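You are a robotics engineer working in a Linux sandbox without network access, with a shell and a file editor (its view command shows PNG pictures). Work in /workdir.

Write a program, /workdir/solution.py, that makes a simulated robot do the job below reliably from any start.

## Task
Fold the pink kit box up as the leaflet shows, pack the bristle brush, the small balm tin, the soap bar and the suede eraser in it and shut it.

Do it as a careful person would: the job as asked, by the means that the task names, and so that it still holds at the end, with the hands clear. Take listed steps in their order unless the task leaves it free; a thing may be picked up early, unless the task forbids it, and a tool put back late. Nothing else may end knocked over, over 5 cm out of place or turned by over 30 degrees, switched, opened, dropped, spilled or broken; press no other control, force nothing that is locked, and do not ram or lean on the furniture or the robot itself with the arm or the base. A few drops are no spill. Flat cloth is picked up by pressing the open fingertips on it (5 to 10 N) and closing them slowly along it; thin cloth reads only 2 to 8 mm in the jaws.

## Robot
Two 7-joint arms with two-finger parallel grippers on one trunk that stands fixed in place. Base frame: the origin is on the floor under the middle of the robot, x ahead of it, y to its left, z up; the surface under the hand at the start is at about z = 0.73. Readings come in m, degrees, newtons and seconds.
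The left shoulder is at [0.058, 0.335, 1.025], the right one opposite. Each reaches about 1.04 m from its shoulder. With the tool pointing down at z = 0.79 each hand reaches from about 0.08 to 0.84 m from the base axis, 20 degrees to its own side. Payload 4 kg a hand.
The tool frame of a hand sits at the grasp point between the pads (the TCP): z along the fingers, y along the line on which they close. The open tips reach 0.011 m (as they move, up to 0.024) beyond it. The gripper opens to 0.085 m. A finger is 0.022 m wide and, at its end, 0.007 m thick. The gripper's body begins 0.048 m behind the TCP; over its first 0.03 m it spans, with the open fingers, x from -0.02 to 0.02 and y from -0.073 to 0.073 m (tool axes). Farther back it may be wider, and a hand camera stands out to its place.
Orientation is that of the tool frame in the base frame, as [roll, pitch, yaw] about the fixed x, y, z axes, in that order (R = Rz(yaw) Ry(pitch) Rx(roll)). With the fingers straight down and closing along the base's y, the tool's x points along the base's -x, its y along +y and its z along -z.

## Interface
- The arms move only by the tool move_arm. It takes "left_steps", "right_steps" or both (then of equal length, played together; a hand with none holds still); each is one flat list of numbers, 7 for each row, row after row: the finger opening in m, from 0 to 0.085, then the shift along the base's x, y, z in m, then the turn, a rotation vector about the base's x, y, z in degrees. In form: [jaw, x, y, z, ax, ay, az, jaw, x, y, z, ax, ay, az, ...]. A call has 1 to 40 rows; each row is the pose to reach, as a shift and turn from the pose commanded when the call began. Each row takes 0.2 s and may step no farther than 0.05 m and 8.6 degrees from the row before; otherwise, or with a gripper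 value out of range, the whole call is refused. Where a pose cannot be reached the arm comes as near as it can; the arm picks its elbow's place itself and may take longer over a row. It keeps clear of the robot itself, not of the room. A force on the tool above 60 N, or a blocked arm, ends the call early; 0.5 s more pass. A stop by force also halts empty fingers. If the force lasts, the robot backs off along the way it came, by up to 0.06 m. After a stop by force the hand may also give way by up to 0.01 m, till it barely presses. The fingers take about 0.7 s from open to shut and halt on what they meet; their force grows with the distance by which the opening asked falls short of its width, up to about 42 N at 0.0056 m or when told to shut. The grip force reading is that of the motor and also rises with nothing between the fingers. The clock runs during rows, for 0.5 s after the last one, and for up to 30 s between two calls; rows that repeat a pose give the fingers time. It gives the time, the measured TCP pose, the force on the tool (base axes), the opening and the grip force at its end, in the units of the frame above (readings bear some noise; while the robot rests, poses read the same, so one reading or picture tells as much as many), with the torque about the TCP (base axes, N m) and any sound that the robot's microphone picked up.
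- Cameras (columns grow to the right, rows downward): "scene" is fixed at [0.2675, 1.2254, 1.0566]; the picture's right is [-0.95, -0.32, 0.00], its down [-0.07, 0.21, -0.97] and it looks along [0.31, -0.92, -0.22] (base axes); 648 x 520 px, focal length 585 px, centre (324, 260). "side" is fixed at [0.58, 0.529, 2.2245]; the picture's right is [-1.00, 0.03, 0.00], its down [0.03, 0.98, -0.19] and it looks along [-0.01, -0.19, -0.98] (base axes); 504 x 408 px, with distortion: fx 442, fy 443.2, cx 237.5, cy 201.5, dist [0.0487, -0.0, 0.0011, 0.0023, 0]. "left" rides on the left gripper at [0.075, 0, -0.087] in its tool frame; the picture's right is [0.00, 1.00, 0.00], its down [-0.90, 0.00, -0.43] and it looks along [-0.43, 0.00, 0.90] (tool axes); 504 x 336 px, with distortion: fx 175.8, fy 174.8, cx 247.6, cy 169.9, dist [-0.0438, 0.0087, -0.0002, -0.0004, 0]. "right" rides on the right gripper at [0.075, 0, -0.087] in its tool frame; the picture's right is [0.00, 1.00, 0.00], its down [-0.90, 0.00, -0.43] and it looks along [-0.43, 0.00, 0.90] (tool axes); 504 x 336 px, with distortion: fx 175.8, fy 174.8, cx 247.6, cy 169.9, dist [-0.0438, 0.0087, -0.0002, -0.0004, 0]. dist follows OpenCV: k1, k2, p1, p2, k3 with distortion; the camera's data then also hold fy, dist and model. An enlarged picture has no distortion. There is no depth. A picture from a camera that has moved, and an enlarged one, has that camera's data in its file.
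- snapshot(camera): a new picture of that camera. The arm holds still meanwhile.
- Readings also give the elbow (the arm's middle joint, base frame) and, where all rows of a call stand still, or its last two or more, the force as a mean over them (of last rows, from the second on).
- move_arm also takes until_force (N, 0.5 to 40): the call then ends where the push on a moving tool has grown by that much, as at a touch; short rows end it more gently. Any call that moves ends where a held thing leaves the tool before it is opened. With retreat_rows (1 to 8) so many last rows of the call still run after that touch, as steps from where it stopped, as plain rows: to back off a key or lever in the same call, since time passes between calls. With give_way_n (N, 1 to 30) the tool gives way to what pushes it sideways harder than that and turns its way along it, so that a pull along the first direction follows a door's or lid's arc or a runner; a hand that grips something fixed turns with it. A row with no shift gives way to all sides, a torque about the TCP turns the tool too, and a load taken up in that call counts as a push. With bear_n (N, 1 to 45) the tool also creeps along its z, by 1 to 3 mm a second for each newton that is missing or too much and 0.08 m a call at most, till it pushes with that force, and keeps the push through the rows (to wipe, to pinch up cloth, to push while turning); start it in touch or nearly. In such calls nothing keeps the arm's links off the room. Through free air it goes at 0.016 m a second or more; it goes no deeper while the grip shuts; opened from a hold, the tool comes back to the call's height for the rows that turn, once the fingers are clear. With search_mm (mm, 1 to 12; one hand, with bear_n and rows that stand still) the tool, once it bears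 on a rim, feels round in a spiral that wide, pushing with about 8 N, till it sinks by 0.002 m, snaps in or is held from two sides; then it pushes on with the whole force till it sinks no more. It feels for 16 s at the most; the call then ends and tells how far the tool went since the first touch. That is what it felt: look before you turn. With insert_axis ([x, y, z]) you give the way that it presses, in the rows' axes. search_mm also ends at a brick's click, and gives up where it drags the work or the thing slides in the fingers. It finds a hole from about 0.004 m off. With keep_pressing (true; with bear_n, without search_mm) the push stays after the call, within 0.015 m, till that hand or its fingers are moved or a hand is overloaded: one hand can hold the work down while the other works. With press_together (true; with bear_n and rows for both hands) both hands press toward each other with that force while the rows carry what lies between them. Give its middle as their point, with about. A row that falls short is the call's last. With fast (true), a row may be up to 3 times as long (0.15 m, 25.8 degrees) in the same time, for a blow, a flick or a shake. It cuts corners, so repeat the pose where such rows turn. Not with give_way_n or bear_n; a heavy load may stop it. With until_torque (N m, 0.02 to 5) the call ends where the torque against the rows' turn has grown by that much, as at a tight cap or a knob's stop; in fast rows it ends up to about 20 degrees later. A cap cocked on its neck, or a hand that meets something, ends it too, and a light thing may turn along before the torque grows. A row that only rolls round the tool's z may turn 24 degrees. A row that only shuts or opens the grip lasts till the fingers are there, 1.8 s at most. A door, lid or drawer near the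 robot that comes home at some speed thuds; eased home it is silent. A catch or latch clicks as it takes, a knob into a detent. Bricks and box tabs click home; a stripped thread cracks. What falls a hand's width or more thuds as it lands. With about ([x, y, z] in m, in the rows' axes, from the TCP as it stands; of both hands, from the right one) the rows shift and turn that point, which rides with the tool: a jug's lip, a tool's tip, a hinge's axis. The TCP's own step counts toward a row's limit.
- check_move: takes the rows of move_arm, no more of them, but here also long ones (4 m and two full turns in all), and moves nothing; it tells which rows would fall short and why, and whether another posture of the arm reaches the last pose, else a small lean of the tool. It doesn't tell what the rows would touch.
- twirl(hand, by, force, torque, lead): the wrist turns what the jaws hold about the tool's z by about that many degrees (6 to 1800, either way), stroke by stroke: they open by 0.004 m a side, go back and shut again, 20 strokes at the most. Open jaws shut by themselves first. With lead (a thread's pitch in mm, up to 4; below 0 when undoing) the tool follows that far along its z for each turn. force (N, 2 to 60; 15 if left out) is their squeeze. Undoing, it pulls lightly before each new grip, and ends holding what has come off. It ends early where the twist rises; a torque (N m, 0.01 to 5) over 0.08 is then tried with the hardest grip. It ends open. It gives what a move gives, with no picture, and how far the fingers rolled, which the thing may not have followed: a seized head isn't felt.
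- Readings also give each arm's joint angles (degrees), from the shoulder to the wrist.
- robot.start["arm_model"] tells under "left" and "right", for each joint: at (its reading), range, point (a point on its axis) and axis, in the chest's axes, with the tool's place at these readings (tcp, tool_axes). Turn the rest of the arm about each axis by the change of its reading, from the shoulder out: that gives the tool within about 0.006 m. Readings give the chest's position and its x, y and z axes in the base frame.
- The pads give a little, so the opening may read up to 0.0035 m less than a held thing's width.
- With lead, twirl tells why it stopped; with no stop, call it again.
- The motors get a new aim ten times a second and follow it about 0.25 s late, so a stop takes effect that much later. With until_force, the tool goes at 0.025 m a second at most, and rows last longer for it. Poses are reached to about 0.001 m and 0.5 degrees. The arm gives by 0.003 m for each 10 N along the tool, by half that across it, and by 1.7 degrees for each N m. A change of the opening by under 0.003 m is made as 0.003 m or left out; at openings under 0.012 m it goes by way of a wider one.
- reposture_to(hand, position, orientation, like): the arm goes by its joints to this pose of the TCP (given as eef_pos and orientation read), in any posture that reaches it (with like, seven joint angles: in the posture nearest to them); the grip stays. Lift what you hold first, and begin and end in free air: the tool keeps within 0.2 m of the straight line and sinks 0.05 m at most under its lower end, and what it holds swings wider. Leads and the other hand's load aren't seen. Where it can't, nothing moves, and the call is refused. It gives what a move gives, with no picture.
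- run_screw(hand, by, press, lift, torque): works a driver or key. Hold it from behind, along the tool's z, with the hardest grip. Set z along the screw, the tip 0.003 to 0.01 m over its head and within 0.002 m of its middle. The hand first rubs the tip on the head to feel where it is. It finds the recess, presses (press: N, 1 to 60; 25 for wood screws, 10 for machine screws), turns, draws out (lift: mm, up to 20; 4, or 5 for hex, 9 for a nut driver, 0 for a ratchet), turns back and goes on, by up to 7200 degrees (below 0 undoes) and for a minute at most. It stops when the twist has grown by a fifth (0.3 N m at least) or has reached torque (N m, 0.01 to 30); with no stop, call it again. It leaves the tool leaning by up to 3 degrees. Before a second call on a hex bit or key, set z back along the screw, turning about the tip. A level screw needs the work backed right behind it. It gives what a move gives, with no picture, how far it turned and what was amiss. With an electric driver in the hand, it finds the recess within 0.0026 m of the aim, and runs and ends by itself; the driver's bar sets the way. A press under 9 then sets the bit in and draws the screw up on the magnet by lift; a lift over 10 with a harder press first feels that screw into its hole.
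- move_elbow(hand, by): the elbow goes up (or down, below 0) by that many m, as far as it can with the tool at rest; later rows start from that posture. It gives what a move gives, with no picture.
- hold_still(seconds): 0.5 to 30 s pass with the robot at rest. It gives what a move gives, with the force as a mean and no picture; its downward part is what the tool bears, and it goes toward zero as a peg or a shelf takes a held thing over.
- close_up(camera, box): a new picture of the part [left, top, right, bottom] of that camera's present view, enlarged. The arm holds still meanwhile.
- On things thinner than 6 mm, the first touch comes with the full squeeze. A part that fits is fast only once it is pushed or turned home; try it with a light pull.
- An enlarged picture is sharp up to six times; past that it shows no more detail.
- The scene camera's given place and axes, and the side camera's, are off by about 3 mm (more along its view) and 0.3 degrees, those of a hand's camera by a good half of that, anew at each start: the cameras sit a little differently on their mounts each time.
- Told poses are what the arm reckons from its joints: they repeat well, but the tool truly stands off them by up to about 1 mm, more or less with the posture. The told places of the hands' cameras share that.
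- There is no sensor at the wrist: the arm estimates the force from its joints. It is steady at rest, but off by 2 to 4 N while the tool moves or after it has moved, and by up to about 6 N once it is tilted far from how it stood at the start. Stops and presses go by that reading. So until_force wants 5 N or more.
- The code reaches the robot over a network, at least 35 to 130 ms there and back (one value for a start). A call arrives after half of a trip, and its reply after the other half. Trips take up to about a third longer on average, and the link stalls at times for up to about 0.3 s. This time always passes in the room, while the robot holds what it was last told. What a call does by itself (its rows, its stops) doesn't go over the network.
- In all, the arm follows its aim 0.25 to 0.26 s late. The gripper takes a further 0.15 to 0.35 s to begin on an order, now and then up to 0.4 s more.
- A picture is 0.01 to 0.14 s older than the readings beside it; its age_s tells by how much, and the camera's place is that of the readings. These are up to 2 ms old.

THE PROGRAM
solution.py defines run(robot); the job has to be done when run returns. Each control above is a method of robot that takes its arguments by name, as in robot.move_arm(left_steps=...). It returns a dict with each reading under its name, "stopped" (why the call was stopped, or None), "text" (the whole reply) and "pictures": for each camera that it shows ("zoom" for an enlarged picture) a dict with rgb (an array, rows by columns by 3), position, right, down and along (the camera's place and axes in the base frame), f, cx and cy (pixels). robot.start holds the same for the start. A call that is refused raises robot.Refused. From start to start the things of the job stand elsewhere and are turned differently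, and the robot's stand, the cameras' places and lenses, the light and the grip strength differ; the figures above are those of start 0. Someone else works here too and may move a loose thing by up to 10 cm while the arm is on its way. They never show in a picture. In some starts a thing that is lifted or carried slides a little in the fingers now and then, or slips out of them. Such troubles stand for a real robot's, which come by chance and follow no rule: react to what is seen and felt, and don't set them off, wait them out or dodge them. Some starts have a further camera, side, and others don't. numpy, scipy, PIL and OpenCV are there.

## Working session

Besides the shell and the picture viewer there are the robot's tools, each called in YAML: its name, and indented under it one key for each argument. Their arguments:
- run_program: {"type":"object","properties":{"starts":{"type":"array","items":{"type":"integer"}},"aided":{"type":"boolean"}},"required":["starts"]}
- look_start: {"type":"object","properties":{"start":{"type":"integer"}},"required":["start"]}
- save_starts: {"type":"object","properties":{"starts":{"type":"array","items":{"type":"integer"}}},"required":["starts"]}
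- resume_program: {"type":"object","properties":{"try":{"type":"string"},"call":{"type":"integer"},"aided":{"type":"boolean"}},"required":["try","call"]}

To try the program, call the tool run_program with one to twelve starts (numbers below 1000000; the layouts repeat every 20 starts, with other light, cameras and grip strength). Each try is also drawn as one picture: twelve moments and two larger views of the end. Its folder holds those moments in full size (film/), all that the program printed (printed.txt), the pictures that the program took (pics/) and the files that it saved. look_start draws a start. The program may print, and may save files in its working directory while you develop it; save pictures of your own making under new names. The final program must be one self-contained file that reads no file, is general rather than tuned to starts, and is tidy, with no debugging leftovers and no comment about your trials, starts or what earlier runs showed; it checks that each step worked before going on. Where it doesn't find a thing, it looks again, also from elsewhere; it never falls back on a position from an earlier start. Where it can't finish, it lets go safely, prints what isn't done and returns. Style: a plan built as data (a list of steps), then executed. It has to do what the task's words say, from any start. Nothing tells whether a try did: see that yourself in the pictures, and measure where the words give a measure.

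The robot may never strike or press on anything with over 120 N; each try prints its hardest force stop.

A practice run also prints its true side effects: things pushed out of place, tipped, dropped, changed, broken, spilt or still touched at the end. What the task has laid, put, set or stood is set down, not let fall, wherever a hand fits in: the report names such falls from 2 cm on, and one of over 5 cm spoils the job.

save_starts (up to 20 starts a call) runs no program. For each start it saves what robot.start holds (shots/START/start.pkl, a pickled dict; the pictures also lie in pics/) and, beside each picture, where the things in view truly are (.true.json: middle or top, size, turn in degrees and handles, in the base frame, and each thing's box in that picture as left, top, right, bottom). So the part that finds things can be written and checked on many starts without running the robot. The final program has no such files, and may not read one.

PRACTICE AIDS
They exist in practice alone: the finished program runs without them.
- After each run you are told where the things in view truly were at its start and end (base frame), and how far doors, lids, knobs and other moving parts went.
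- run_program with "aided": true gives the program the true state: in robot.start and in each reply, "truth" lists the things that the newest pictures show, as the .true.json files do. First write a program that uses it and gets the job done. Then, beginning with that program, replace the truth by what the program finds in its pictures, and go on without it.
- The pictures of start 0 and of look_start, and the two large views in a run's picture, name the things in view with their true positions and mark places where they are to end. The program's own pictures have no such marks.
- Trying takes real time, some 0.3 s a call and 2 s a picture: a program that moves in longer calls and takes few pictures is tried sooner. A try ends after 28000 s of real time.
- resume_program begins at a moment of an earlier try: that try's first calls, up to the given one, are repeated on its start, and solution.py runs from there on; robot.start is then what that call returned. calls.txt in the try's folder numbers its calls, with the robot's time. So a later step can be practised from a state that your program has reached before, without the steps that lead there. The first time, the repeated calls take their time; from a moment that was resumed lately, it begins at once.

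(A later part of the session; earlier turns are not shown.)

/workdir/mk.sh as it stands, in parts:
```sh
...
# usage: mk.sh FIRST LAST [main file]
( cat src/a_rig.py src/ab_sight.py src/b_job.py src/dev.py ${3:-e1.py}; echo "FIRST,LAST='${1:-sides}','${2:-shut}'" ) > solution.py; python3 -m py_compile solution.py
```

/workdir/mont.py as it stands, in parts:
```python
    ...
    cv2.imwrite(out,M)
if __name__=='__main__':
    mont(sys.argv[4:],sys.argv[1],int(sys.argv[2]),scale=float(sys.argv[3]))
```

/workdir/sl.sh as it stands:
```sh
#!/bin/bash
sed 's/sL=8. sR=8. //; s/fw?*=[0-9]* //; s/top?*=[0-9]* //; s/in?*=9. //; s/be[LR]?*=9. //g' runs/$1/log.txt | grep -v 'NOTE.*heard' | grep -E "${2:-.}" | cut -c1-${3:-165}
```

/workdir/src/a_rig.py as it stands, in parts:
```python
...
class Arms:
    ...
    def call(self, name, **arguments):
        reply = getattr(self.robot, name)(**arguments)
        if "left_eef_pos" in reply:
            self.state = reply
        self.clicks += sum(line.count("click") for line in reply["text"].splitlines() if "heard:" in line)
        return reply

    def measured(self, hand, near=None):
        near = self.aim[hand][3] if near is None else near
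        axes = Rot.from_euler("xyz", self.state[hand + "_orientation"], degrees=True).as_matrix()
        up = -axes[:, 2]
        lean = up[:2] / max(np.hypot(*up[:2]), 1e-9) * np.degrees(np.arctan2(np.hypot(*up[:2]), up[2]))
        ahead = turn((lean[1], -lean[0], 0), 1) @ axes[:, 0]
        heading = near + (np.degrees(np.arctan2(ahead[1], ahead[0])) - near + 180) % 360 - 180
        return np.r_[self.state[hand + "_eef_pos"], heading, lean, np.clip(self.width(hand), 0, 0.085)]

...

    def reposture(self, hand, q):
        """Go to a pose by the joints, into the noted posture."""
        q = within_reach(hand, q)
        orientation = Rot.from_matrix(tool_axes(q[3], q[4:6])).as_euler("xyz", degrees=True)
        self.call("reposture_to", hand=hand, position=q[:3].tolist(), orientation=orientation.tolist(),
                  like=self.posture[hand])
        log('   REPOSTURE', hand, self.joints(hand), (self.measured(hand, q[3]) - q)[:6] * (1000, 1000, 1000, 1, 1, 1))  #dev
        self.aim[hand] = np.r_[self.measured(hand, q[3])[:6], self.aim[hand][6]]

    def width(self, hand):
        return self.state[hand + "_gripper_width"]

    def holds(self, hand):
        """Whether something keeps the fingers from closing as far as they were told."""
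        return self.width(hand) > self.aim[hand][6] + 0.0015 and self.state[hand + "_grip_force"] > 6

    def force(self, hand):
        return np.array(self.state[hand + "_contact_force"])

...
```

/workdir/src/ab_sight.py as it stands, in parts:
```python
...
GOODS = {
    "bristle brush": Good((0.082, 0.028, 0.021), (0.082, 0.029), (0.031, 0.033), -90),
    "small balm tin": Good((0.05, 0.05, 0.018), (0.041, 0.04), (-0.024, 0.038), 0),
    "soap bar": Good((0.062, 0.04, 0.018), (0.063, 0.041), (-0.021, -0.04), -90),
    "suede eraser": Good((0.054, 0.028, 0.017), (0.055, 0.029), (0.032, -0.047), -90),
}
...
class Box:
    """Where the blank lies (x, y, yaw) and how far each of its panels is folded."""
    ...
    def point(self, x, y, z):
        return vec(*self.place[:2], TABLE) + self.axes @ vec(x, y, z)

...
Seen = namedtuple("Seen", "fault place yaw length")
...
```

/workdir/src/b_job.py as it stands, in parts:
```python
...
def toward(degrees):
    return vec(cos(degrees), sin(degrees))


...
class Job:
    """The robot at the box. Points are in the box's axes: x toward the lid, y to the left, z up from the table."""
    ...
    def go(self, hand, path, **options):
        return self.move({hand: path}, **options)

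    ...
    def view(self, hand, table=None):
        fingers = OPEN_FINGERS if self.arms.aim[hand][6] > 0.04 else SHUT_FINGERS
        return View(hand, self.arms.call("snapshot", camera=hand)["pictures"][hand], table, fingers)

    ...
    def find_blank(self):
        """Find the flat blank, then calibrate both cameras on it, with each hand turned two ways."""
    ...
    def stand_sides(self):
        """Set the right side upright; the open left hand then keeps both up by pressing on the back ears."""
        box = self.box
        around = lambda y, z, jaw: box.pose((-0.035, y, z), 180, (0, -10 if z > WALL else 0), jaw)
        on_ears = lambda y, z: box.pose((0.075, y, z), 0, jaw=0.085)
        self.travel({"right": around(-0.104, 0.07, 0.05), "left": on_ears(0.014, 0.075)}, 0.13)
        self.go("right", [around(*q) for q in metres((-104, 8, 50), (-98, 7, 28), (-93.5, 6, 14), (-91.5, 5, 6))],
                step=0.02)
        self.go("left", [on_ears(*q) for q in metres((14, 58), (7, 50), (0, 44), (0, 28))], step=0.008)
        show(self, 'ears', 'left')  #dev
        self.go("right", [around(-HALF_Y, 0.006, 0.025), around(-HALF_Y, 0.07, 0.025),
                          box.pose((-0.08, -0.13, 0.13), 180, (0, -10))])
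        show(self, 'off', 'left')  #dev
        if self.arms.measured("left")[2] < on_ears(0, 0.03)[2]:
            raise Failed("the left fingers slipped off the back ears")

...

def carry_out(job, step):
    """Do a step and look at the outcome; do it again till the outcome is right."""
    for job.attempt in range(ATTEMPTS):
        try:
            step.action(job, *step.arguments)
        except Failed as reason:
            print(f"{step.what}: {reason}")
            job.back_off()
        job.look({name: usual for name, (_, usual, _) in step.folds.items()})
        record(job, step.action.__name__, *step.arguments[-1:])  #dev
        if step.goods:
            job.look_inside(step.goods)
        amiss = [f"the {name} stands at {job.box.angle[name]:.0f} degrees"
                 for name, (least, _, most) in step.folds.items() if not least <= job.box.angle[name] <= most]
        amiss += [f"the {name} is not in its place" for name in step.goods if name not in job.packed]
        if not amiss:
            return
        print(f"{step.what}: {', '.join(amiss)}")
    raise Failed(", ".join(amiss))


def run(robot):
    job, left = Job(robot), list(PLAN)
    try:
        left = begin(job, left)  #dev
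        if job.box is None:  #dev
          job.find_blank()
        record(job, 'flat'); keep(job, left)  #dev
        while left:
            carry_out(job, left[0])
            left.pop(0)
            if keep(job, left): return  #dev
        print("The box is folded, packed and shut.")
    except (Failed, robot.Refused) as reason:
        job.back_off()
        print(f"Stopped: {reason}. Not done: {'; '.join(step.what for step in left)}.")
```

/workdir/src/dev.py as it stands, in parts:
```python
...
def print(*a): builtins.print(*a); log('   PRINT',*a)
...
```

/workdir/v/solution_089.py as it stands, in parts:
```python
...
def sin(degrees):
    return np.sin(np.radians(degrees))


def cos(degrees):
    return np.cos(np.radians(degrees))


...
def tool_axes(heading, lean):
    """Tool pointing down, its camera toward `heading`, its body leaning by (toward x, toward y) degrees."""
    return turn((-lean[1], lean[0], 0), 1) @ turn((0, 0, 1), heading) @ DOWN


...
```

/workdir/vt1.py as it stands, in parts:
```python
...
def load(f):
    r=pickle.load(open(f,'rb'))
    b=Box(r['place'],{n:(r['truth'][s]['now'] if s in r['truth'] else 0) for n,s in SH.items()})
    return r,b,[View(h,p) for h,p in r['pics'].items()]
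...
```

run_program:
  starts: [226,229,269]
  aided: true

```text
start 226: the program ran to its end; ended at 618 s after 338 calls; force stops 0; side effects: none; picture: runs/092_start226/film.png
truly, at the start (base frame, m): pink kit box middle [0.485, 0.055, 0.731], turned -90.0 degrees; bristle brush middle [0.555, -0.26, 0.749], turned -90.0 degrees; pink kit box inside top [0.487, 0.055, 0.733], turned -90.0 degrees; small balm tin middle [0.48, -0.195, 0.748], turned -90.0 degrees; soap bar middle [0.475, -0.288, 0.748], turned -86.0 degrees; suede eraser middle [0.402, -0.23, 0.747], turned -95.0 degrees; goods board middle [0.48, -0.24, 0.734], turned -90.0 degrees; pink kit box front wall middle [0.384, 0.055, 0.731], turned to -0.0 degrees (shut 90.0, open 0.0); pink kit box wall top middle [0.356, 0.055, 0.731], turned to -0.0 degrees (shut 90.0, open 0.0); pink kit box inner wall middle [0.329, 0.055, 0.731], turned to 0.0 degrees (shut 90.0, open 0.0); pink kit box right front ear middle [0.383, -0.061, 0.731], turned to -0.0 degrees (shut 90.0, open 0.0); pink kit box right side middle [0.485, -0.061, 0.731], turned to 0.0 degrees (shut 90.0, open 0.0); pink kit box left front ear middle [0.383, 0.171, 0.731], turned to -0.0 degrees (shut 90.0, open 0.0); pink kit box left side middle [0.485, 0.171, 0.731], turned to 0.0 degrees (shut 90.0, open 0.0); pink kit box back wall middle [0.587, 0.055, 0.731], turned to -0.0 degrees (shut 90.0, open 0.0); pink kit box right back ear middle [0.586, -0.061, 0.731], turned to 0.0 degrees (shut 90.0, open 0.0)
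truly, at the end (base frame, m): pink kit box middle [0.405, 0.051, 0.731], turned -91.0 degrees; bristle brush middle [0.437, 0.084, 0.743], turned -91.0 degrees; pink kit box inside top [0.407, 0.051, 0.733], turned -91.0 degrees; small balm tin middle [0.383, 0.087, 0.742], turned -91.0 degrees; soap bar middle [0.384, 0.01, 0.742], turned -91.0 degrees; suede eraser middle [0.436, 0.005, 0.741], turned -91.0 degrees; pink kit box right lid wing middle [0.407, -0.037, 0.758], turned to 87.8 degrees (shut 90.0, open 0.0); pink kit box left lid wing middle [0.409, 0.138, 0.758], turned to 87.8 degrees (shut 90.0, open 0.0); pink kit box right back ear middle [0.478, -0.014, 0.756], turned to 89.8 degrees (shut 90.0, open 0.0); pink kit box left back ear middle [0.478, 0.114, 0.756], turned to 92.3 degrees (shut 90.0, open 0.0); pink kit box right side middle [0.404, -0.041, 0.756], turned to 89.5 degrees (shut 90.0, open 0.0); pink kit box left side middle [0.406, 0.142, 0.756], turned to 89.6 degrees (shut 90.0, open 0.0); pink kit box lid middle [0.41, 0.051, 0.777], turned to 92.3 degrees (shut 90.0, open 0.0); pink kit box back wall middle [0.482, 0.05, 0.756], turned to 90.3 degrees (shut 90.0, open 0.0); pink kit box wall top middle [0.332, 0.052, 0.781], turned to 86.3 degrees (shut 90.0, open 0.0); pink kit box left front ear middle [0.333, 0.114, 0.756], turned to 89.6 degrees (shut 90.0, open 0.0)
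truly, parts that move: pink kit box front wall turns from 90 (shut) to 0 (open) degrees: -0 at the start, -0.1 to 90.7 on the way, 89.4 at the end; pink kit box wall top turns from 90 (shut) to 0 (open) degrees: -0 at the start, -0 to 87.6 on the way, 86.3 at the end; pink kit box inner wall turns from 90 (shut) to 0 (open) degrees: 0 at the start, 0 to 138 on the way, 92.8 at the end; pink kit box right front ear turns from 90 (shut) to 0 (open) degrees: -0 at the start, -3.8 to 171.2 on the way, 89.6 at the end; pink kit box right side turns from 90 (shut) to 0 (open) degrees: 0 at the start, 0 to 136.7 on the way, 89.5 at the end; pink kit box left front ear turns from 90 (shut) to 0 (open) degrees: -0 at the start, -4.1 to 172 on the way, 89.6 at the end; pink kit box left side turns from 90 (shut) to 0 (open) degrees: 0 at the start, 0 to 136.9 on the way, 89.6 at the end; pink kit box back wall turns from 90 (shut) to 0 (open) degrees: -0 at the start, -1.8 to 90.6 on the way, 90.3 at the end
The box is folded, packed and shut.

start 229: the program ran to its end; ended at 674 s after 361 calls; force stops 0; side effects: none; picture: runs/092_start229/film.png
truly, at the start (base frame, m): pink kit box middle [0.561, 0.262, 0.731], turned -92.0 degrees; bristle brush middle [0.605, -0.06, 0.749], turned -90.0 degrees; pink kit box inside top [0.563, 0.262, 0.733], turned -92.0 degrees; small balm tin middle [0.53, 0.005, 0.748], turned -90.0 degrees; soap bar middle [0.525, -0.088, 0.748], turned -86.0 degrees; suede eraser middle [0.452, -0.03, 0.747], turned -95.0 degrees; goods board middle [0.53, -0.04, 0.734], turned -90.0 degrees; pink kit box front wall middle [0.46, 0.266, 0.731], turned to -0.0 degrees (shut 90.0, open 0.0); pink kit box wall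 top middle [0.432, 0.267, 0.731], turned to -0.0 degrees (shut 90.0, open 0.0); pink kit box right front ear middle [0.455, 0.15, 0.731], turned to -0.0 degrees (shut 90.0, open 0.0); pink kit box inner wall middle [0.405, 0.268, 0.731], turned to 0.0 degrees (shut 90.0, open 0.0); pink kit box right side middle [0.557, 0.146, 0.731], turned to 0.0 degrees (shut 90.0, open 0.0); pink kit box left front ear middle [0.463, 0.382, 0.731], turned to -0.0 degrees (shut 90.0, open 0.0); pink kit box left side middle [0.565, 0.378, 0.731], turned to 0.0 degrees (shut 90.0, open 0.0); pink kit box back wall middle [0.663, 0.259, 0.731], turned to -0.0 degrees (shut 90.0, open 0.0); pink kit box right back ear middle [0.658, 0.143, 0.731], turned to 0.0 degrees (shut 90.0, open 0.0)
truly, at the end (base frame, m): pink kit box middle [0.44, 0.271, 0.731], turned -90.0 degrees; bristle brush middle [0.472, 0.304, 0.743], turned -90.0 degrees; pink kit box inside top [0.442, 0.271, 0.733], turned -90.0 degrees; soap bar middle [0.42, 0.229, 0.742], turned -90.0 degrees; suede eraser middle [0.472, 0.225, 0.741], turned -90.0 degrees; pink kit box left lid wing middle [0.442, 0.359, 0.758], turned to 87.8 degrees (shut 90.0, open 0.0); pink kit box left back ear middle [0.513, 0.335, 0.756], turned to 90.4 degrees (shut 90.0, open 0.0); pink kit box right lid wing middle [0.443, 0.183, 0.758], turned to 87.8 degrees (shut 90.0, open 0.0); pink kit box right back ear middle [0.514, 0.207, 0.756], turned to 89.8 degrees (shut 90.0, open 0.0); pink kit box left side middle [0.439, 0.363, 0.756], turned to 89.5 degrees (shut 90.0, open 0.0); pink kit box right side middle [0.44, 0.179, 0.756], turned to 89.5 degrees (shut 90.0, open 0.0); pink kit box lid middle [0.445, 0.271, 0.777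], turned to 92.4 degrees (shut 90.0, open 0.0); pink kit box back wall middle [0.516, 0.271, 0.756], turned to 90.2 degrees (shut 90.0, open 0.0); pink kit box wall top middle [0.366, 0.27, 0.781], turned to 86.8 degrees (shut 90.0, open 0.0); pink kit box left front ear middle [0.366, 0.333, 0.756], turned to 89.6 degrees (shut 90.0, open 0.0); pink kit box right front ear middle [0.367, 0.208, 0.756], turned to 89.6 degrees (shut 90.0, open 0.0)
truly, parts that move: pink kit box front wall turns from 90 (shut) to 0 (open) degrees: -0 at the start, -0.1 to 90.8 on the way, 89.4 at the end; pink kit box wall top turns from 90 (shut) to 0 (open) degrees: -0 at the start, -0 to 88.4 on the way, 86.8 at the end; pink kit box right front ear turns from 90 (shut) to 0 (open) degrees: -0 at the start, -5.3 to 171.9 on the way, 89.6 at the end; pink kit box inner wall turns from 90 (shut) to 0 (open) degrees: 0 at the start, 0 to 135.3 on the way, 92.3 at the end; pink kit box right side turns from 90 (shut) to 0 (open) degrees: 0 at the start, 0 to 137.6 on the way, 89.5 at the end; pink kit box left front ear turns from 90 (shut) to 0 (open) degrees: -0 at the start, -2.8 to 171.9 on the way, 89.6 at the end; pink kit box left side turns from 90 (shut) to 0 (open) degrees: 0 at the start, 0 to 136.1 on the way, 89.5 at the end; pink kit box back wall turns from 90 (shut) to 0 (open) degrees: -0 at the start, -2.8 to 90.6 on the way, 90.2 at the end
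pack the small balm tin: the small balm tin is not in the fingers
The box is folded, packed and shut.

start 269: the program ran to its end; ended at 661 s after 346 calls; force stops 0; side effects: none; picture: runs/092_start269/film.png
truly, at the start (base frame, m): pink kit box middle [0.561, 0.262, 0.731], turned -92.0 degrees; bristle brush middle [0.605, -0.06, 0.749], turned -90.0 degrees; pink kit box inside top [0.563, 0.262, 0.733], turned -92.0 degrees; small balm tin middle [0.53, 0.005, 0.748], turned -90.0 degrees; soap bar middle [0.525, -0.088, 0.748], turned -86.0 degrees; suede eraser middle [0.452, -0.03, 0.747], turned -95.0 degrees; pink kit box left side middle [0.565, 0.378, 0.731], turned to 0.0 degrees (shut 90.0, open 0.0); pink kit box left front ear middle [0.463, 0.382, 0.731], turned to -0.0 degrees (shut 90.0, open 0.0); pink kit box front wall middle [0.46, 0.266, 0.731], turned to -0.0 degrees (shut 90.0, open 0.0); pink kit box wall top middle [0.432, 0.267, 0.731], turned to -0.0 degrees (shut 90.0, open 0.0); goods board middle [0.53, -0.04, 0.734], turned -90.0 degrees; pink kit box left back ear middle [0.666, 0.375, 0.731], turned to 0.0 degrees (shut 90.0, open 0.0); pink kit box inner wall middle [0.405, 0.268, 0.731], turned to 0.0 degrees (shut 90.0, open 0.0); pink kit box back wall middle [0.663, 0.259, 0.731], turned to -0.0 degrees (shut 90.0, open 0.0); pink kit box right side middle [0.557, 0.146, 0.731], turned to 0.0 degrees (shut 90.0, open 0.0); pink kit box right front ear middle [0.455, 0.15, 0.731], turned to -0.0 degrees (shut 90.0, open 0.0)
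truly, at the end (base frame, m): pink kit box middle [0.441, 0.262, 0.731], turned -91.0 degrees; bristle brush middle [0.473, 0.294, 0.743], turned -90.0 degrees; pink kit box inside top [0.443, 0.262, 0.733], turned -91.0 degrees; small balm tin middle [0.418, 0.298, 0.742], turned -90.0 degrees; soap bar middle [0.421, 0.221, 0.742], turned -90.0 degrees; suede eraser middle [0.474, 0.216, 0.741], turned -91.0 degrees; pink kit box left lid wing middle [0.445, 0.35, 0.758], turned to 87.8 degrees (shut 90.0, open 0.0); pink kit box right lid wing middle [0.443, 0.174, 0.758], turned to 87.8 degrees (shut 90.0, open 0.0); pink kit box right back ear middle [0.514, 0.197, 0.756], turned to 89.6 degrees (shut 90.0, open 0.0); pink kit box left back ear middle [0.515, 0.325, 0.756], turned to 89.6 degrees (shut 90.0, open 0.0); pink kit box left side middle [0.442, 0.354, 0.756], turned to 89.5 degrees (shut 90.0, open 0.0); pink kit box right side middle [0.44, 0.17, 0.756], turned to 89.5 degrees (shut 90.0, open 0.0); pink kit box lid middle [0.447, 0.262, 0.777], turned to 92.9 degrees (shut 90.0, open 0.0); pink kit box back wall middle [0.518, 0.261, 0.756], turned to 89.7 degrees (shut 90.0, open 0.0); pink kit box wall top middle [0.368, 0.263, 0.781], turned to 86.7 degrees (shut 90.0, open 0.0); pink kit box left front ear middle [0.369, 0.325, 0.756], turned to 89.6 degrees (shut 90.0, open 0.0)
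truly, parts that move: pink kit box left side turns from 90 (shut) to 0 (open) degrees: 0 at the start, 0 to 136.9 on the way, 89.5 at the end; pink kit box left front ear turns from 90 (shut) to 0 (open) degrees: -0 at the start, -4.2 to 172 on the way, 89.6 at the end; pink kit box front wall turns from 90 (shut) to 0 (open) degrees: -0 at the start, -0.1 to 90.7 on the way, 89.4 at the end; pink kit box wall top turns from 90 (shut) to 0 (open) degrees: -0 at the start, -0 to 88.2 on the way, 86.7 at the end; pink kit box left back ear turns from 90 (shut) to 0 (open) degrees: 0 at the start, -4.2 to 172 on the way, 89.6 at the end; pink kit box inner wall turns from 90 (shut) to 0 (open) degrees: 0 at the start, 0 to 139.1 on the way, 92.4 at the end; pink kit box back wall turns from 90 (shut) to 0 (open) degrees: -0 at the start, -3.2 to 90.5 on the way, 89.7 at the end; pink kit box right side turns from 90 (shut) to 0 (open) degrees: 0 at the start, 0 to 137.3 on the way, 89.5 at the end
The box is folded, packed and shut.
```

```bash
cd /workdir && ./sl.sh 092_start229 'tin' 230; cat > kin.py <<'E'
import pickle,numpy as np
from scipy.spatial.transform import Rotation as Rot
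ST=pickle.load(open('/workdir/shots/0/start.pkl','rb'))
CH=np.array([0,0,1.0248])
def rod(a,t):
    K=np.array([[0,-a[2],a[1]],[a[2],0,-a[0]],[-a[1],a[0],0]]); return np.eye(3)+np.sin(t)*K+(1-np.cos(t))*K@K
class Arm:
    def __init__(s,h):
        m=ST['arm_model'][h]; s.at=np.radians(m['at']); s.P=np.array(m['point'])+CH; s.A=np.array(m['axis']); s.A/=np.linalg.norm(s.A,axis=1)[:,None]
        s.tcp=np.array(m['tcp'])+CH; s.R=np.array(m['tool_axes']).T; s.rng=np.radians(m['range'])
    def fk(s,q):
        R=np.eye(3); t=np.zeros(3); P=[];A=[]
        for i in range(7):
            p=R@s.P[i]+t; a=R@s.A[i]; P.append(p);A.append(a)
            r=rod(a,q[i]-s.at[i]); R=r@R; t=r@(t-p)+p
        return R@s.tcp+t,R@s.R,np.array(P),np.array(A)
    def ik(s,q,p,R,W=np.ones(7),it=30):
        q=q.copy()
        for _ in range(it):
            x,r,P,A=s.fk(q); e=np.r_[p-x,Rot.from_matrix(R@r.T).as_rotvec()]
            if np.abs(e).max()<2e-4: break
            J=np.r_[np.cross(A,x-P).T,A.T]*W
            dq=W*(J.T@np.linalg.solve(J@J.T+1e-4*np.eye(6),e)); dq*=min(1,.2/np.abs(dq).max())
            q=np.clip(q+dq,*s.rng.T)
        return q,e
E
cat > t_kin.py <<'E'
import sys; from kin import *
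import importlib.util
sp=importlib.util.spec_from_file_location('S','v/solution_089.py'); S=importlib.util.module_from_spec(sp); sp.loader.exec_module(S)
np.set_printoptions(precision=0,suppress=True,linewidth=200)
st,T=pickle.load(open(f'runs/{sys.argv[1]}/trace.pkl','rb'))
for h in ('left','right'):
    arm=Arm(h); q=np.radians(st[h+'_joint angles']); free=q.copy(); errs=[]
    for n,name,a,aim,r in T:
        real=np.radians(r[h+'_joint angles'])
        if name=='move_arm' and h+'_steps' in a and not r['stopped']:
            R0=S.tool_axes(aim[h][3],aim[h][4:6])
            for row in np.reshape(a[h+'_steps'],(-1,7)):
                p,R=aim[h][:3]+row[1:4],Rot.from_rotvec(row[4:],degrees=True).as_matrix()@R0
                q,_=arm.ik(q,p,R); free,_=arm.ik(free,p,R)
            errs.append(np.degrees(np.abs(q-real).max()))
            if n<30 or errs[-1]>4: print(h,n,len(a[h+'_steps'])//7,np.degrees(real),np.degrees(q-real),np.degrees(free-real))
        q=real
    print(h,np.percentile(errs,[50,90,99]))
E
python3 t_kin.py 092_start229 | head -90
```

```text
[256] seek small balm tin [530.7   6.8] yaw 90 len 40 f0.00 err [0.7 1.8] 0
[258] hover small balm tin [530.2   5.3] yaw 45 len 42 f0.14 err [0.2 0.3] -45
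   approach small balm tin [(0, 24), (-30, 24), (30, 24), (-60, 24), (-90, 24), (-120, 24)]
[261] grip small balm tin w=45.3 g=0.0: bw=27 lid=8 wL?=46 wR=45 flap?=90 box 443,271,0 |l z10 e-0,-0,-1 F-0,-0,1
[262] grip small balm tin w=13.1 g=0.0: bw=27 lid=8 wL?=46 wR=45 flap?=90 box 443,271,0 |l z11 e-1,-0,-1 F-0,0,-1
   PRINT pack the small balm tin: the small balm tin is not in the fingers
[269] seek small balm tin [593.3  -1.6] yaw 90 len 41 f0.05 err [1.3 2.4] 0
[271] hover small balm tin [592.3  -3.6] yaw 45 len 42 f0.14 err [0.3 0.4] -45
   approach small balm tin [(0, 24), (-30, 24), (30, 24), (-60, 24), (-90, 24), (-120, 24)]
[274] grip small balm tin w=49.9 g=24.6: bw=27 lid=8 wL?=46 wR=45 flap=90 box 443,271,0 |l z12 e1,0,0 F-0,1,4
[280] == pack small balm tin t=508 [443.8 271.4   0.3] m0.94  err [0.4 0.7 0. ] J l20,62,23 r71,124,25
small balm tin [('0.06', 41, array([-0., -2.])), ('0.05', 41, array([ 1., -1.])), ('0.10', 38, array([ 1., -0.]))] [ 0. -1.]
small balm tin [('0.04', 41, array([ 0., -2.])), ('0.02', 40, array([ 1., -1.])), ('0.05', 39, array([ 2., -1.]))] [ 1. -2.]
small balm tin [('0.06', 41, array([ 0., -1.])), ('0.06', 41, array([ 1., -1.])), ('0.06', 39, array([ 2., -1.]))] [ 1. -2.]
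left 1 37 [ 19.  28.  29.  90. -30.  70. -71.] [ 1.  0.  1.  0. -0.  0.  0.] [ 1.  0.  1.  0. -0.  0.  0.]
left 4 16 [ 6. 35. 14. 76. -8. 70. 10.] [-0.  0. -0. -0.  0.  0. -0.] [ 0.  0.  0. -0. -0.  0.  0.]
left 7 15 [  3.  40.  28.  68. -32.  83. -62.] [ 0.  0.  1. -0. -1.  0.  1.] [ 1.  0.  1. -0. -1.  0.  1.]
left 10 8 [ -1.  51.  18.  92. -48.  57. -41.] [-0. -0. -0.  0.  0. -0. -0.] [ 1.  0.  1.  0. -1.  1.  1.]
left 11 3 [ -1.  52.  18.  92. -48.  56. -40.] [-0.  1. -0.  0. -1. -1.  1.] [ 0.  1.  1.  0. -1. -1.  1.]
left 12 2 [ -0.  52.  19.  93. -49.  55. -39.] [-1.  2. -2.  0. -0. -2.  0.] [-0.  2. -1.  0. -1. -1.  1.]
left 13 1 [ -0.  51.  19.  94. -50.  54. -39.] [-0.  2. -1.  0. -1. -1.  1.] [-0.  2. -1.  0. -1. -1.  1.]
left 23 3 [ -0.  51.  19.  92. -48.  57. -41.] [-0.  0.  0. -0. -0.  0.  0.] [-0.  0.  0. -0. -0.  0.  0.]
left 24 8 [  3.  41.  27.  68. -31.  83. -62.] [ 0.  0.  1.  0. -1.  0.  1.] [ 1.  0.  1.  0. -1.  0.  1.]
left 27 8 [  5.  49.  29.  92. -31.  48. -52.] [-1. -0. -1.  0.  1. -0. -1.] [ 0. -0.  0.  0. -0. -0.  0.]
left 179 12 [  2.  25.  26.  94. -26.  71. -57.] [ 5.  1.  7.  0. -3.  1.  3.] [ 8.  1. 11.  1. -5.  2.  5.]
left 325 7 [-52.  42. -34. 103. -12.  56.  31.] [ 6. -3. 10.  0. -7.  2.  7.] [ 12.  -4.  18.   0. -13.   4.  12.]
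left [1. 2. 4.]
right 1 37 [  39.   38.   11.   70.  -22.   66. -113.] [-0.  0. -1. -0.  0.  0. -0.] [-0.  0. -1. -0.  0.  0. -0.]
right 4 16 [ 44.  59.   0.  28.  -0.  83. -46.] [-0.  0. -0. -1.  0.  0. -0.] [-0.  0. -1. -1.  1.  0. -0.]
right 7 15 [  38.   59.    6.   27.  -17.   83. -128.] [ 0.  0. -0. -1.  0.  1. -0.] [-0.  0. -1. -1.  1.  1. -0.]
right 10 8 [  44.   62.   10.   55.  -11.   63. -127.] [-0. -0. -0.  0.  0. -0. -0.] [-0. -0. -1.  0.  1. -0. -0.]
right 14 3 [  45.   64.   10.   55.  -12.   61. -127.] [-0.  0. -0.  0.  0. -0.  0.] [-1.  0. -1.  0.  1. -0. -0.]
right 15 6 [  45.   66.   11.   50.  -11.   65. -128.] [ 0.  0. -1. -0. -0. -1.  0.] [-0.  0. -2. -0.  1. -2. -0.]
right 16 2 [  46.   66.   11.   48.  -11.   67. -129.] [ 0.  0. -1. -0. -1. -2.  0.] [ 0. -0. -2. -0.  1. -2. -0.]
right 17 1 [  46.   67.   11.   48.  -11.   67. -129.] [ 0.  0. -1. -0. -1. -2.  0.] [-0. -0. -2. -0.  1. -2. -0.]
right 18 6 [  46.   66.   12.   45.  -11.   71. -130.] [ 0.  0. -1.  0. -1. -2.  0.] [-0. -0. -2.  0.  1. -2. -0.]
right 19 3 [  45.   62.   11.   54.  -12.   64. -127.] [-0. -0. -0.  0.  0. -0.  0.] [-1. -0. -1.  0.  1. -0. -1.]
right 20 5 [  46.   66.   11.   50.  -12.   65. -128.] [ 0. -0. -0. -0. -0. -1.  0.] [-0. -0. -2. -0.  1. -1. -1.]
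right 21 12 [  48.   74.   12.   25.  -13.   80. -135.] [ 0. -0. -0.  1.  0. -1.  0.] [-0. -1. -2.  1.  2. -1. -0.]
right 22 6 [  46.   63.   11.   48.  -12.   68. -129.] [ 0.  0.  0. -1.  0.  1. -0.] [-0.  0. -2. -1.  2.  0. -1.]
right 24 8 [  39.   60.    7.   26.  -18.   84. -127.] [ 0. -0. -0.  0.  0. -0. -0.] [-0. -0. -2.  0.  2. -1. -0.]
right 27 8 [  40.   65.   -2.   55.  -24.   46. -117.] [ 1. -0.  2. -0. -2.  1.  1.] [-0.  0. -0. -0.  1.  0. -0.]
right 28 3 [  39.   66.   -2.   55.  -24.   44. -116.] [ 0.  1.  0. -0.  0. -0. -0.] [-0.  1. -0. -0.  1. -0. -0.]
right 29 2 [  40.   66.   -2.   55.  -24.   44. -116.] [ 0.  2. -0. -0. -0. -1.  0.] [ 0.  2. -1. -0.  0. -1. -0.]
right [1. 2. 3.]
```

```bash
cd /workdir && nproc && ls shots/0 shots/0/pics && python3 - <<'E'
import json,glob,pickle
L={}
for s in range(20):
    T={}
    for f in glob.glob(f'shots/{s}/**/*.true.json',recursive=True):
        d=json.load(open(f))
        for t in (d if isinstance(d,list) else d.get('things',d.get('truth',[]))): T[t['name']]=t
    L[s]=T
    b=T['pink kit box']; g=T['goods board']
    print(s,b['centre'][:2],b['yaw']+90,g['centre'][:2],T.get('leaflet',{}).get('centre'))
pickle.dump(L,open('layouts.pkl','wb'))
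E
```

```text
2
shots/0:
pics
start.pkl

shots/0/pics:
000_left.json
000_left.png
000_left.true.json
000_right.json
000_right.png
000_right.true.json
000_scene.json
000_scene.png
000_scene.true.json
000_side.json
000_side.png
000_side.true.json
0 [0.499, 0.218] 0.0 [0.48, -0.09] None
1 [0.435, 0.155] 0.0 [0.43, -0.14] None
2 [0.504, 0.211] -4.0 [0.48, -0.09] NoneTraceback (most recent call last):
  File "<stdin>", line 9, in <module>
KeyError: 'goods board'
```

```bash
cd /workdir && python3 - <<'E'
import json,glob,pickle
L={}
for s in range(20):
    T={}
    for f in glob.glob(f'shots/{s}/**/*.true.json',recursive=True):
        d=json.load(open(f))
        for t in (d if isinstance(d,list) else d.get('things',d.get('truth',[]))): T[t['name']]=t
    L[s]=T
    b=T['pink kit box']
    print(s,b['centre'][:2],b['yaw']+90,[(T[n]['centre'][:2],T[n]['yaw']) if n in T else None for n in ('bristle brush','small balm tin','soap bar','suede eraser')])
pickle.dump(L,open('layouts.pkl','wb'))
E
```

```text
0 [0.499, 0.218] 0.0 [([0.555, -0.11], -90.0), ([0.48, -0.045], -90.0), ([0.475, -0.138], -86.0), ([0.402, -0.08], -95.0)]
1 [0.435, 0.155] 0.0 [([0.505, -0.16], -90.0), ([0.43, -0.095], -90.0), ([0.425, -0.188], -86.0), ([0.352, -0.13], -95.0)]
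2 [0.504, 0.211] -4.0 [([0.555, -0.11], -90.0), ([0.48, -0.045], -90.0), ([0.475, -0.138], -86.0), ([0.402, -0.08], -95.0)]
3 [0.502, 0.123] 0.0 [([0.555, -0.21], -90.0), ([0.48, -0.145], -90.0), ([0.475, -0.238], -86.0), ([0.402, -0.18], -95.0)]
4 [0.464, 0.169] 1.0 [([0.505, -0.16], -90.0), ([0.43, -0.095], -90.0), ([0.425, -0.188], -86.0), ([0.352, -0.13], -95.0)]
5 [0.464, 0.113] 1.0 [([0.505, -0.21], -90.0), ([0.43, -0.145], -90.0), ([0.425, -0.238], -86.0), ([0.352, -0.18], -95.0)]
6 [0.485, 0.055] 0.0 [([0.555, -0.26], -90.0), ([0.48, -0.195], -90.0), ([0.475, -0.288], -86.0), ([0.402, -0.23], -95.0)]
7 [0.567, 0.167] -1.0 [([0.605, -0.16], -90.0), ([0.53, -0.095], -90.0), ([0.525, -0.188], -86.0), ([0.452, -0.13], -95.0)]
8 [0.504, 0.112] 3.0 [([0.555, -0.21], -90.0), ([0.48, -0.145], -90.0), ([0.475, -0.238], -86.0), ([0.402, -0.18], -95.0)]
9 [0.561, 0.262] -2.0 [([0.605, -0.06], -90.0), ([0.53, 0.005], -90.0), ([0.525, -0.088], -86.0), ([0.452, -0.03], -95.0)]
10 [0.466, 0.163] -1.0 [([0.505, -0.16], -90.0), ([0.43, -0.095], -90.0), ([0.425, -0.188], -86.0), ([0.352, -0.13], -95.0)]
11 [0.435, 0.155] 0.0 [([0.505, -0.16], -90.0), ([0.43, -0.095], -90.0), ([0.425, -0.188], -86.0), ([0.352, -0.13], -95.0)]
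12 [0.498, 0.112] -3.0 [([0.555, -0.21], -90.0), ([0.48, -0.145], -90.0), ([0.475, -0.238], -86.0), ([0.402, -0.18], -95.0)]
13 [0.452, 0.161] -2.0 [([0.505, -0.16], -90.0), ([0.43, -0.095], -90.0), ([0.425, -0.188], -86.0), ([0.352, -0.13], -95.0)]
14 [0.458, 0.115] 5.0 [([0.505, -0.21], -90.0), ([0.43, -0.145], -90.0), ([0.425, -0.238], -86.0), ([0.352, -0.18], -95.0)]
15 [0.439, 0.159] -2.0 [([0.505, -0.16], -90.0), ([0.43, -0.095], -90.0), ([0.425, -0.188], -86.0), ([0.352, -0.13], -95.0)]
16 [0.435, 0.155] 0.0 [([0.505, -0.16], -90.0), ([0.43, -0.095], -90.0), ([0.425, -0.188], -86.0), ([0.352, -0.13], -95.0)]
17 [0.435, 0.155] 0.0 [([0.505, -0.16], -90.0), ([0.43, -0.095], -90.0), ([0.425, -0.188], -86.0), ([0.352, -0.13], -95.0)]
18 [0.456, 0.162] -4.0 [([0.505, -0.16], -90.0), ([0.43, -0.095], -90.0), ([0.425, -0.188], -86.0), ([0.352, -0.13], -95.0)]
19 [0.435, 0.155] 0.0 [([0.505, -0.16], -90.0), ([0.43, -0.095], -90.0), ([0.425, -0.188], -86.0), ([0.352, -0.13], -95.0)]
```

```bash
cd /workdir && cat > dry.py <<'E'
"""Kinematic dry run of the whole plan."""
import sys,types,glob,re
from kin import *
src=''.join(open('src/'+f).read() for f in ('a_rig.py','ab_sight.py','b_job.py'))
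src=''.join(l for l in src.splitlines(True) if not l.rstrip().endswith('#dev')).replace('          job.find_blank()','        job.find_blank()')
src=src.replace('on_ears(0, 0.03)[2]','0')
S=types.ModuleType('S'); exec(compile(src,'S','exec'),S.__dict__)
LINES=src.splitlines()
L=pickle.load(open('layouts.pkl','rb'))
STARTS={int(d.split('/')[1]):{k:v for k,v in pickle.load(open(d,'rb')).items() if k!='pictures'} for d in glob.glob('shots/*/start.pkl')}
ARM={h:Arm(h) for h in S.HANDS}
def segd(a,b,c,d):
    t=np.linspace(0,1,25)[:,None]; P=a+t*(b-a); u=d-c
    s=np.clip((P-c)@u/(u@u),0,1)[:,None]; return np.linalg.norm(P-c-s*u,axis=1).min()
class Robot:
    class Refused(Exception): pass
    def __init__(s,ql,qr):
        s.q={'left':np.radians(ql),'right':np.radians(qr)}; s.jaw={h:.085 for h in S.HANDS}; s.n=0; s.rec=[]
        s.cmd={h:ARM[h].fk(s.q[h])[:2] for h in S.HANDS}
        s.start=s.reply(); s.start['arm_model']=ST['arm_model']
    def reply(s):
        s.n+=1; r={'stopped':None,'text':'heard: click' if s.n%4==0 else ''}
        for h in S.HANDS:
            p,R=s.cmd[h]; r.update({h+'_eef_pos':p,h+'_orientation':Rot.from_matrix(R).as_euler('xyz',degrees=True),h+'_gripper_width':s.jaw[h]+.005,h+'_grip_force':20,h+'_contact_force':[0,0,0],h+'_joint angles':list(np.degrees(s.q[h]))})
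        return r
    def where(s):
        f=sys._getframe(); 
        while f and (f.f_code.co_filename!='S' or f.f_code.co_name in ('call','move','go','travel','press','reposture','<lambda>')): f=f.f_back
        w=f'{f.f_code.co_name}:{f.f_lineno}'
        while f and f.f_code.co_name!='carry_out': f=f.f_back
        return (f.f_locals['step'].action.__name__+''.join('-'+a[0] for a in f.f_locals['step'].arguments[-1:]) if f else '')+'/'+w
    def note(s,w,err,k=0):
        F={h:ARM[h].fk(s.q[h]) for h in S.HANDS}; seg={}
        for h,(p,R,P,A) in F.items(): seg[h]=dict(fore=(P[3],P[5]),wrist=(P[5],P[6]),grip=(P[6],p-.05*R[:,2]),up=(P[1],P[3]))
        m={}
        for a,b in (('fore','fore'),('fore','wrist'),('wrist','fore'),('wrist','wrist'),('grip','grip'),('up','fore'),('fore','up')): m[a+'-'+b]=segd(*seg['left'][a],*seg['right'][b])*1000
        for h in S.HANDS:
            mg=np.degrees(np.minimum(s.q[h]-ARM[h].rng[:,0],ARM[h].rng[:,1]-s.q[h]))
            for j in range(7): m[f'{h[0]}j{j+1}']=mg[j]
            m[h[0]+'j6sing']=np.degrees(s.q[h][5]); m[h[0]+'j2sing']=np.degrees(s.q[h][1]); m[h[0]+'err']=-err.get(h,0)*1000
            m[h[0]+'trunk']=min(segd(*seg[h][k],np.array([0,0,.7]),np.array([0,0,1.4])) for k in ('fore','wrist','up'))*1000
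            m[h[0]+'elbz']=F[h][2][3][2]*1000
        s.rec.append((w+f'#{k}',m))
    def move_arm(s,**a):
        rows={h:np.reshape(a[h+'_steps'],(-1,7)) for h in S.HANDS if h+'_steps' in a}; c0=dict(s.cmd); w=s.where()
        for k in range(len(next(iter(rows.values())))):
            err={}
            for h,r in rows.items():
                s.cmd[h]=c0[h][0]+r[k,1:4],Rot.from_rotvec(r[k,4:],degrees=True).as_matrix()@c0[h][1]; s.jaw[h]=r[k,0]
                s.q[h],e=ARM[h].ik(s.q[h],*s.cmd[h]); err[h]=np.abs(e).max()
            s.note(w,err,k)
        return s.reply()
    def reposture_to(s,hand,position,orientation,like):
        s.cmd[hand]=np.array(position),Rot.from_euler('xyz',orientation,degrees=True).as_matrix()
        s.q[hand],e=ARM[hand].ik(np.radians(like),*s.cmd[hand],it=100); s.note(s.where()+'REPOSTURE',{}); return s.reply()
    def snapshot(s,camera): return {'text':'','pictures':{camera:None}}
class View:
    def __init__(s,hand,*a): s.hand=hand; s.table=None
S.View=View
def press(self,hand,q,*a,**k): self.go(hand,[q])
S.Job.press=press
_carry=S.Job.carry
def carry(self,hand,spot,*a):
    _carry(self,hand,spot,*a); n=[n for n,g in S.GOODS.items() if g.spot==spot]
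    if n: self.sight.goods[n[0]]=(self.box.point(*spot,0)[:2],90)
S.Job.carry=carry
def dry(place,goods,ql,qr):
    class Sight:
        def __init__(s): s.goods=dict(goods)
        def search(s,v,b): return S.Box(place)
        def matches(s,*a): return True
        def calibrate(s,v,b): return b
        def track(s,v,b,e): return S.Box(b.place,{**b.angle,**e})
        def rims(s,*a): return np.zeros((0,2))
        def find(s,v,n,at,r):
            p,y=s.goods[n]
            return S.Seen(0,np.array(p),y,S.GOODS[n].size[0]) if np.abs(p-at[:2]).max()<r else S.UNSEEN
    S.Sight=Sight; out=[]; S.print=lambda *a: out.append(a[0])
    r=Robot(ql,qr); S.run(r); return r.rec,out
def goods_of(lay):
    return {n:(np.array(L[lay][n]['centre'][:2]),L[lay][n]['yaw']) for n in S.GOODS}
def case(a):
    lay,sl,sr,seed,wide=a; g=np.random.default_rng(seed); b=L[lay]['pink kit box']; place=np.r_[b['centre'][:2],b['yaw']+90]; goods=goods_of(lay)
    if seed:
        place=place+g.uniform(-1,1,3)*((.02,.02,5) if wide else (.006,.006,2))
        for n in goods:
            if g.random()<.4: a_=g.uniform(0,360); goods[n]=(goods[n][0]+g.uniform(.03,.1)*S.toward(a_),goods[n][1]+g.uniform(-90,90)*(g.random()<.5))
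    return a,place,*dry(place,goods,STARTS[sl]['left_joint angles'],STARTS[sr]['right_joint angles'])
if __name__=='__main__':
    from multiprocessing import Pool
    g=np.random.default_rng(int(sys.argv[2])); K=list(STARTS); lays=[9,6,7,14,1,0,8,18,2,12,5,15]
    cases=[(lays[i%len(lays)],int(g.choice(K)),int(g.choice(K)),int(g.integers(1,1e6)),int(sys.argv[3])) for i in range(int(sys.argv[1]))]
    with Pool(2) as p: R=p.map(case,cases,1)
    keys=list(R[0][2][0][1])
    pickle.dump((keys,[(a,pl,[w for w,_ in rec],np.float32([list(m.values()) for _,m in rec]),out) for a,pl,rec,out in R],LINES),open('dry.pkl','wb'))
E
cat > dryrep.py <<'E'
import pickle,sys,numpy as np,collections
keys,R,LINES=pickle.load(open('dry.pkl','rb'))
lim=dict.fromkeys(keys,12); lim.update({'fore-fore':135,'fore-wrist':135,'wrist-fore':135,'wrist-wrist':130,'grip-grip':100,'up-fore':160,'fore-up':160,'lerr':-1,'rerr':-1,'ltrunk':230,'rtrunk':230,'lelbz':1000,'relbz':1000,'lj4':4,'rj4':4,'lj2sing':-99,'rj2sing':-99,'lj6sing':3,'rj6sing':3})
print(collections.Counter(o for r in R for o in r[4]))
for i,k in enumerate(keys):
    W={}
    for a,pl,ws,M,_ in R:
        for j in np.nonzero(M[:,i]<lim[k])[0]:
            w,row=ws[j].split('#'); e=W.setdefault(w,[1e9,None,set()]); e[2].add(a)
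            if M[j,i]<e[0]: e[:2]=M[j,i],(a[:3],row)
            if 'sing' in k or 'err' in k: break
    print(k,'min %.0f'%min(r[3][:,i].min() for r in R),end='; ' if not W else '\n')
    for w,e in sorted(W.items(),key=lambda x:x[1][0])[:8]: print('    %.0f'%e[0],w,e[1],len(e[2]))
E
export OMP_NUM_THREADS=1; time python3 dry.py 48 1 0 && python3 dryrep.py
```

```text
Counter({'The box is folded, packed and shut.': 48})
fore-fore min 98
    98 raise_back/view_from_sides:603 ((9, 14, 8), '4') 4
    111 lock_front/stand_sides:736 ((9, 14, 8), '0') 23
    111 lock_front/stand_sides:735 ((9, 14, 8), '8') 23
    129 lock_front/bend_front:761 ((9, 14, 8), '10') 1
    133 lift_front/view_from_sides:603 ((9, 14, 8), '4') 1
fore-wrist min 97
    97 raise_back/view_from_sides:603 ((9, 14, 8), '4') 4
    111 lock_front/stand_sides:736 ((9, 14, 8), '0') 23
    111 lock_front/stand_sides:735 ((9, 14, 8), '8') 23
    129 lock_front/bend_front:761 ((9, 14, 8), '10') 1
    133 lift_front/view_from_sides:603 ((9, 14, 8), '4') 1
wrist-fore min 143; wrist-wrist min 124
    124 lower_lid/hold_front:1069 ((9, 14, 8), '1') 4
    126 lower_lid/hold_front:1070 ((9, 14, 8), '0') 4
grip-grip min 85
    85 lower_lid/hold_front:1069 ((9, 14, 8), '1') 4
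    88 lower_lid/hold_front:1070 ((9, 14, 8), '0') 4
    91 lower_lid/hold_front:1068 ((9, 14, 8), '37') 4
up-fore min 98
    98 raise_back/view_from_sides:603 ((9, 14, 8), '4') 7
    130 lower_lid/lower_lid:1076 ((2, 14, 229), '15') 3
    132 raise_back/raise_back:853 ((9, 14, 8), '8') 3
    132 lower_lid/lower_lid:1077 ((2, 14, 229), '0') 3
    134 lift_front/lift_front:724 ((9, 14, 8), '4') 2
    134 lift_front/let_go:575 ((9, 14, 8), '0') 2
    134 lift_front/view_from_sides:603 ((9, 14, 8), '4') 2
    140 lock_front/bend_front:760 ((9, 14, 8), '12') 1
fore-up min 222; lj1 min 109; lj2 min 48; lj3 min 104; lj4 min 5; lj5 min 106; lj6 min 19; lj7 min 14; lj6sing min 12; lj2sing min 1; lerr min -0; ltrunk min 228
    228 raise_back/raise_back:862 ((6, 5, 2), '16') 1
    228 raise_back/raise_back:863 ((6, 5, 2), '0') 1
lelbz min 1116; rj1 min 84; rj2 min 49; rj3 min 88; rj4 min 7; rj5 min 70; rj6 min 19; rj7 min 20; rj6sing min -20
    -2 raise_back/raise_back:853 ((14, 13, 16), '9') 31
rj2sing min 12; rerr min -0; rtrunk min 83
    83 fold_ears-r/fold_ears:711 ((15, 17, 6), '10') 24
    83 fold_ears-r/fold_ears:707 ((15, 17, 6), '0') 24
    87 fold_ears-r/fold_ears:709 ((15, 17, 6), '3') 24
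    87 pack-s/view_from_sides:603 ((15, 17, 6), '0') 45
    88 fold_ears-r/fold_ears:710 ((15, 17, 6), '7') 24
    88 pack-s/carry:1021 ((15, 17, 6), '5') 44
    91 pack-s/carry:1018 ((15, 17, 6), '10') 44
    92 pack-s/carry:1019 ((15, 17, 6), '0') 44
relbz min 1117; 
real	1m2.161s
user	2m1.422s
sys	0m0.477s
```

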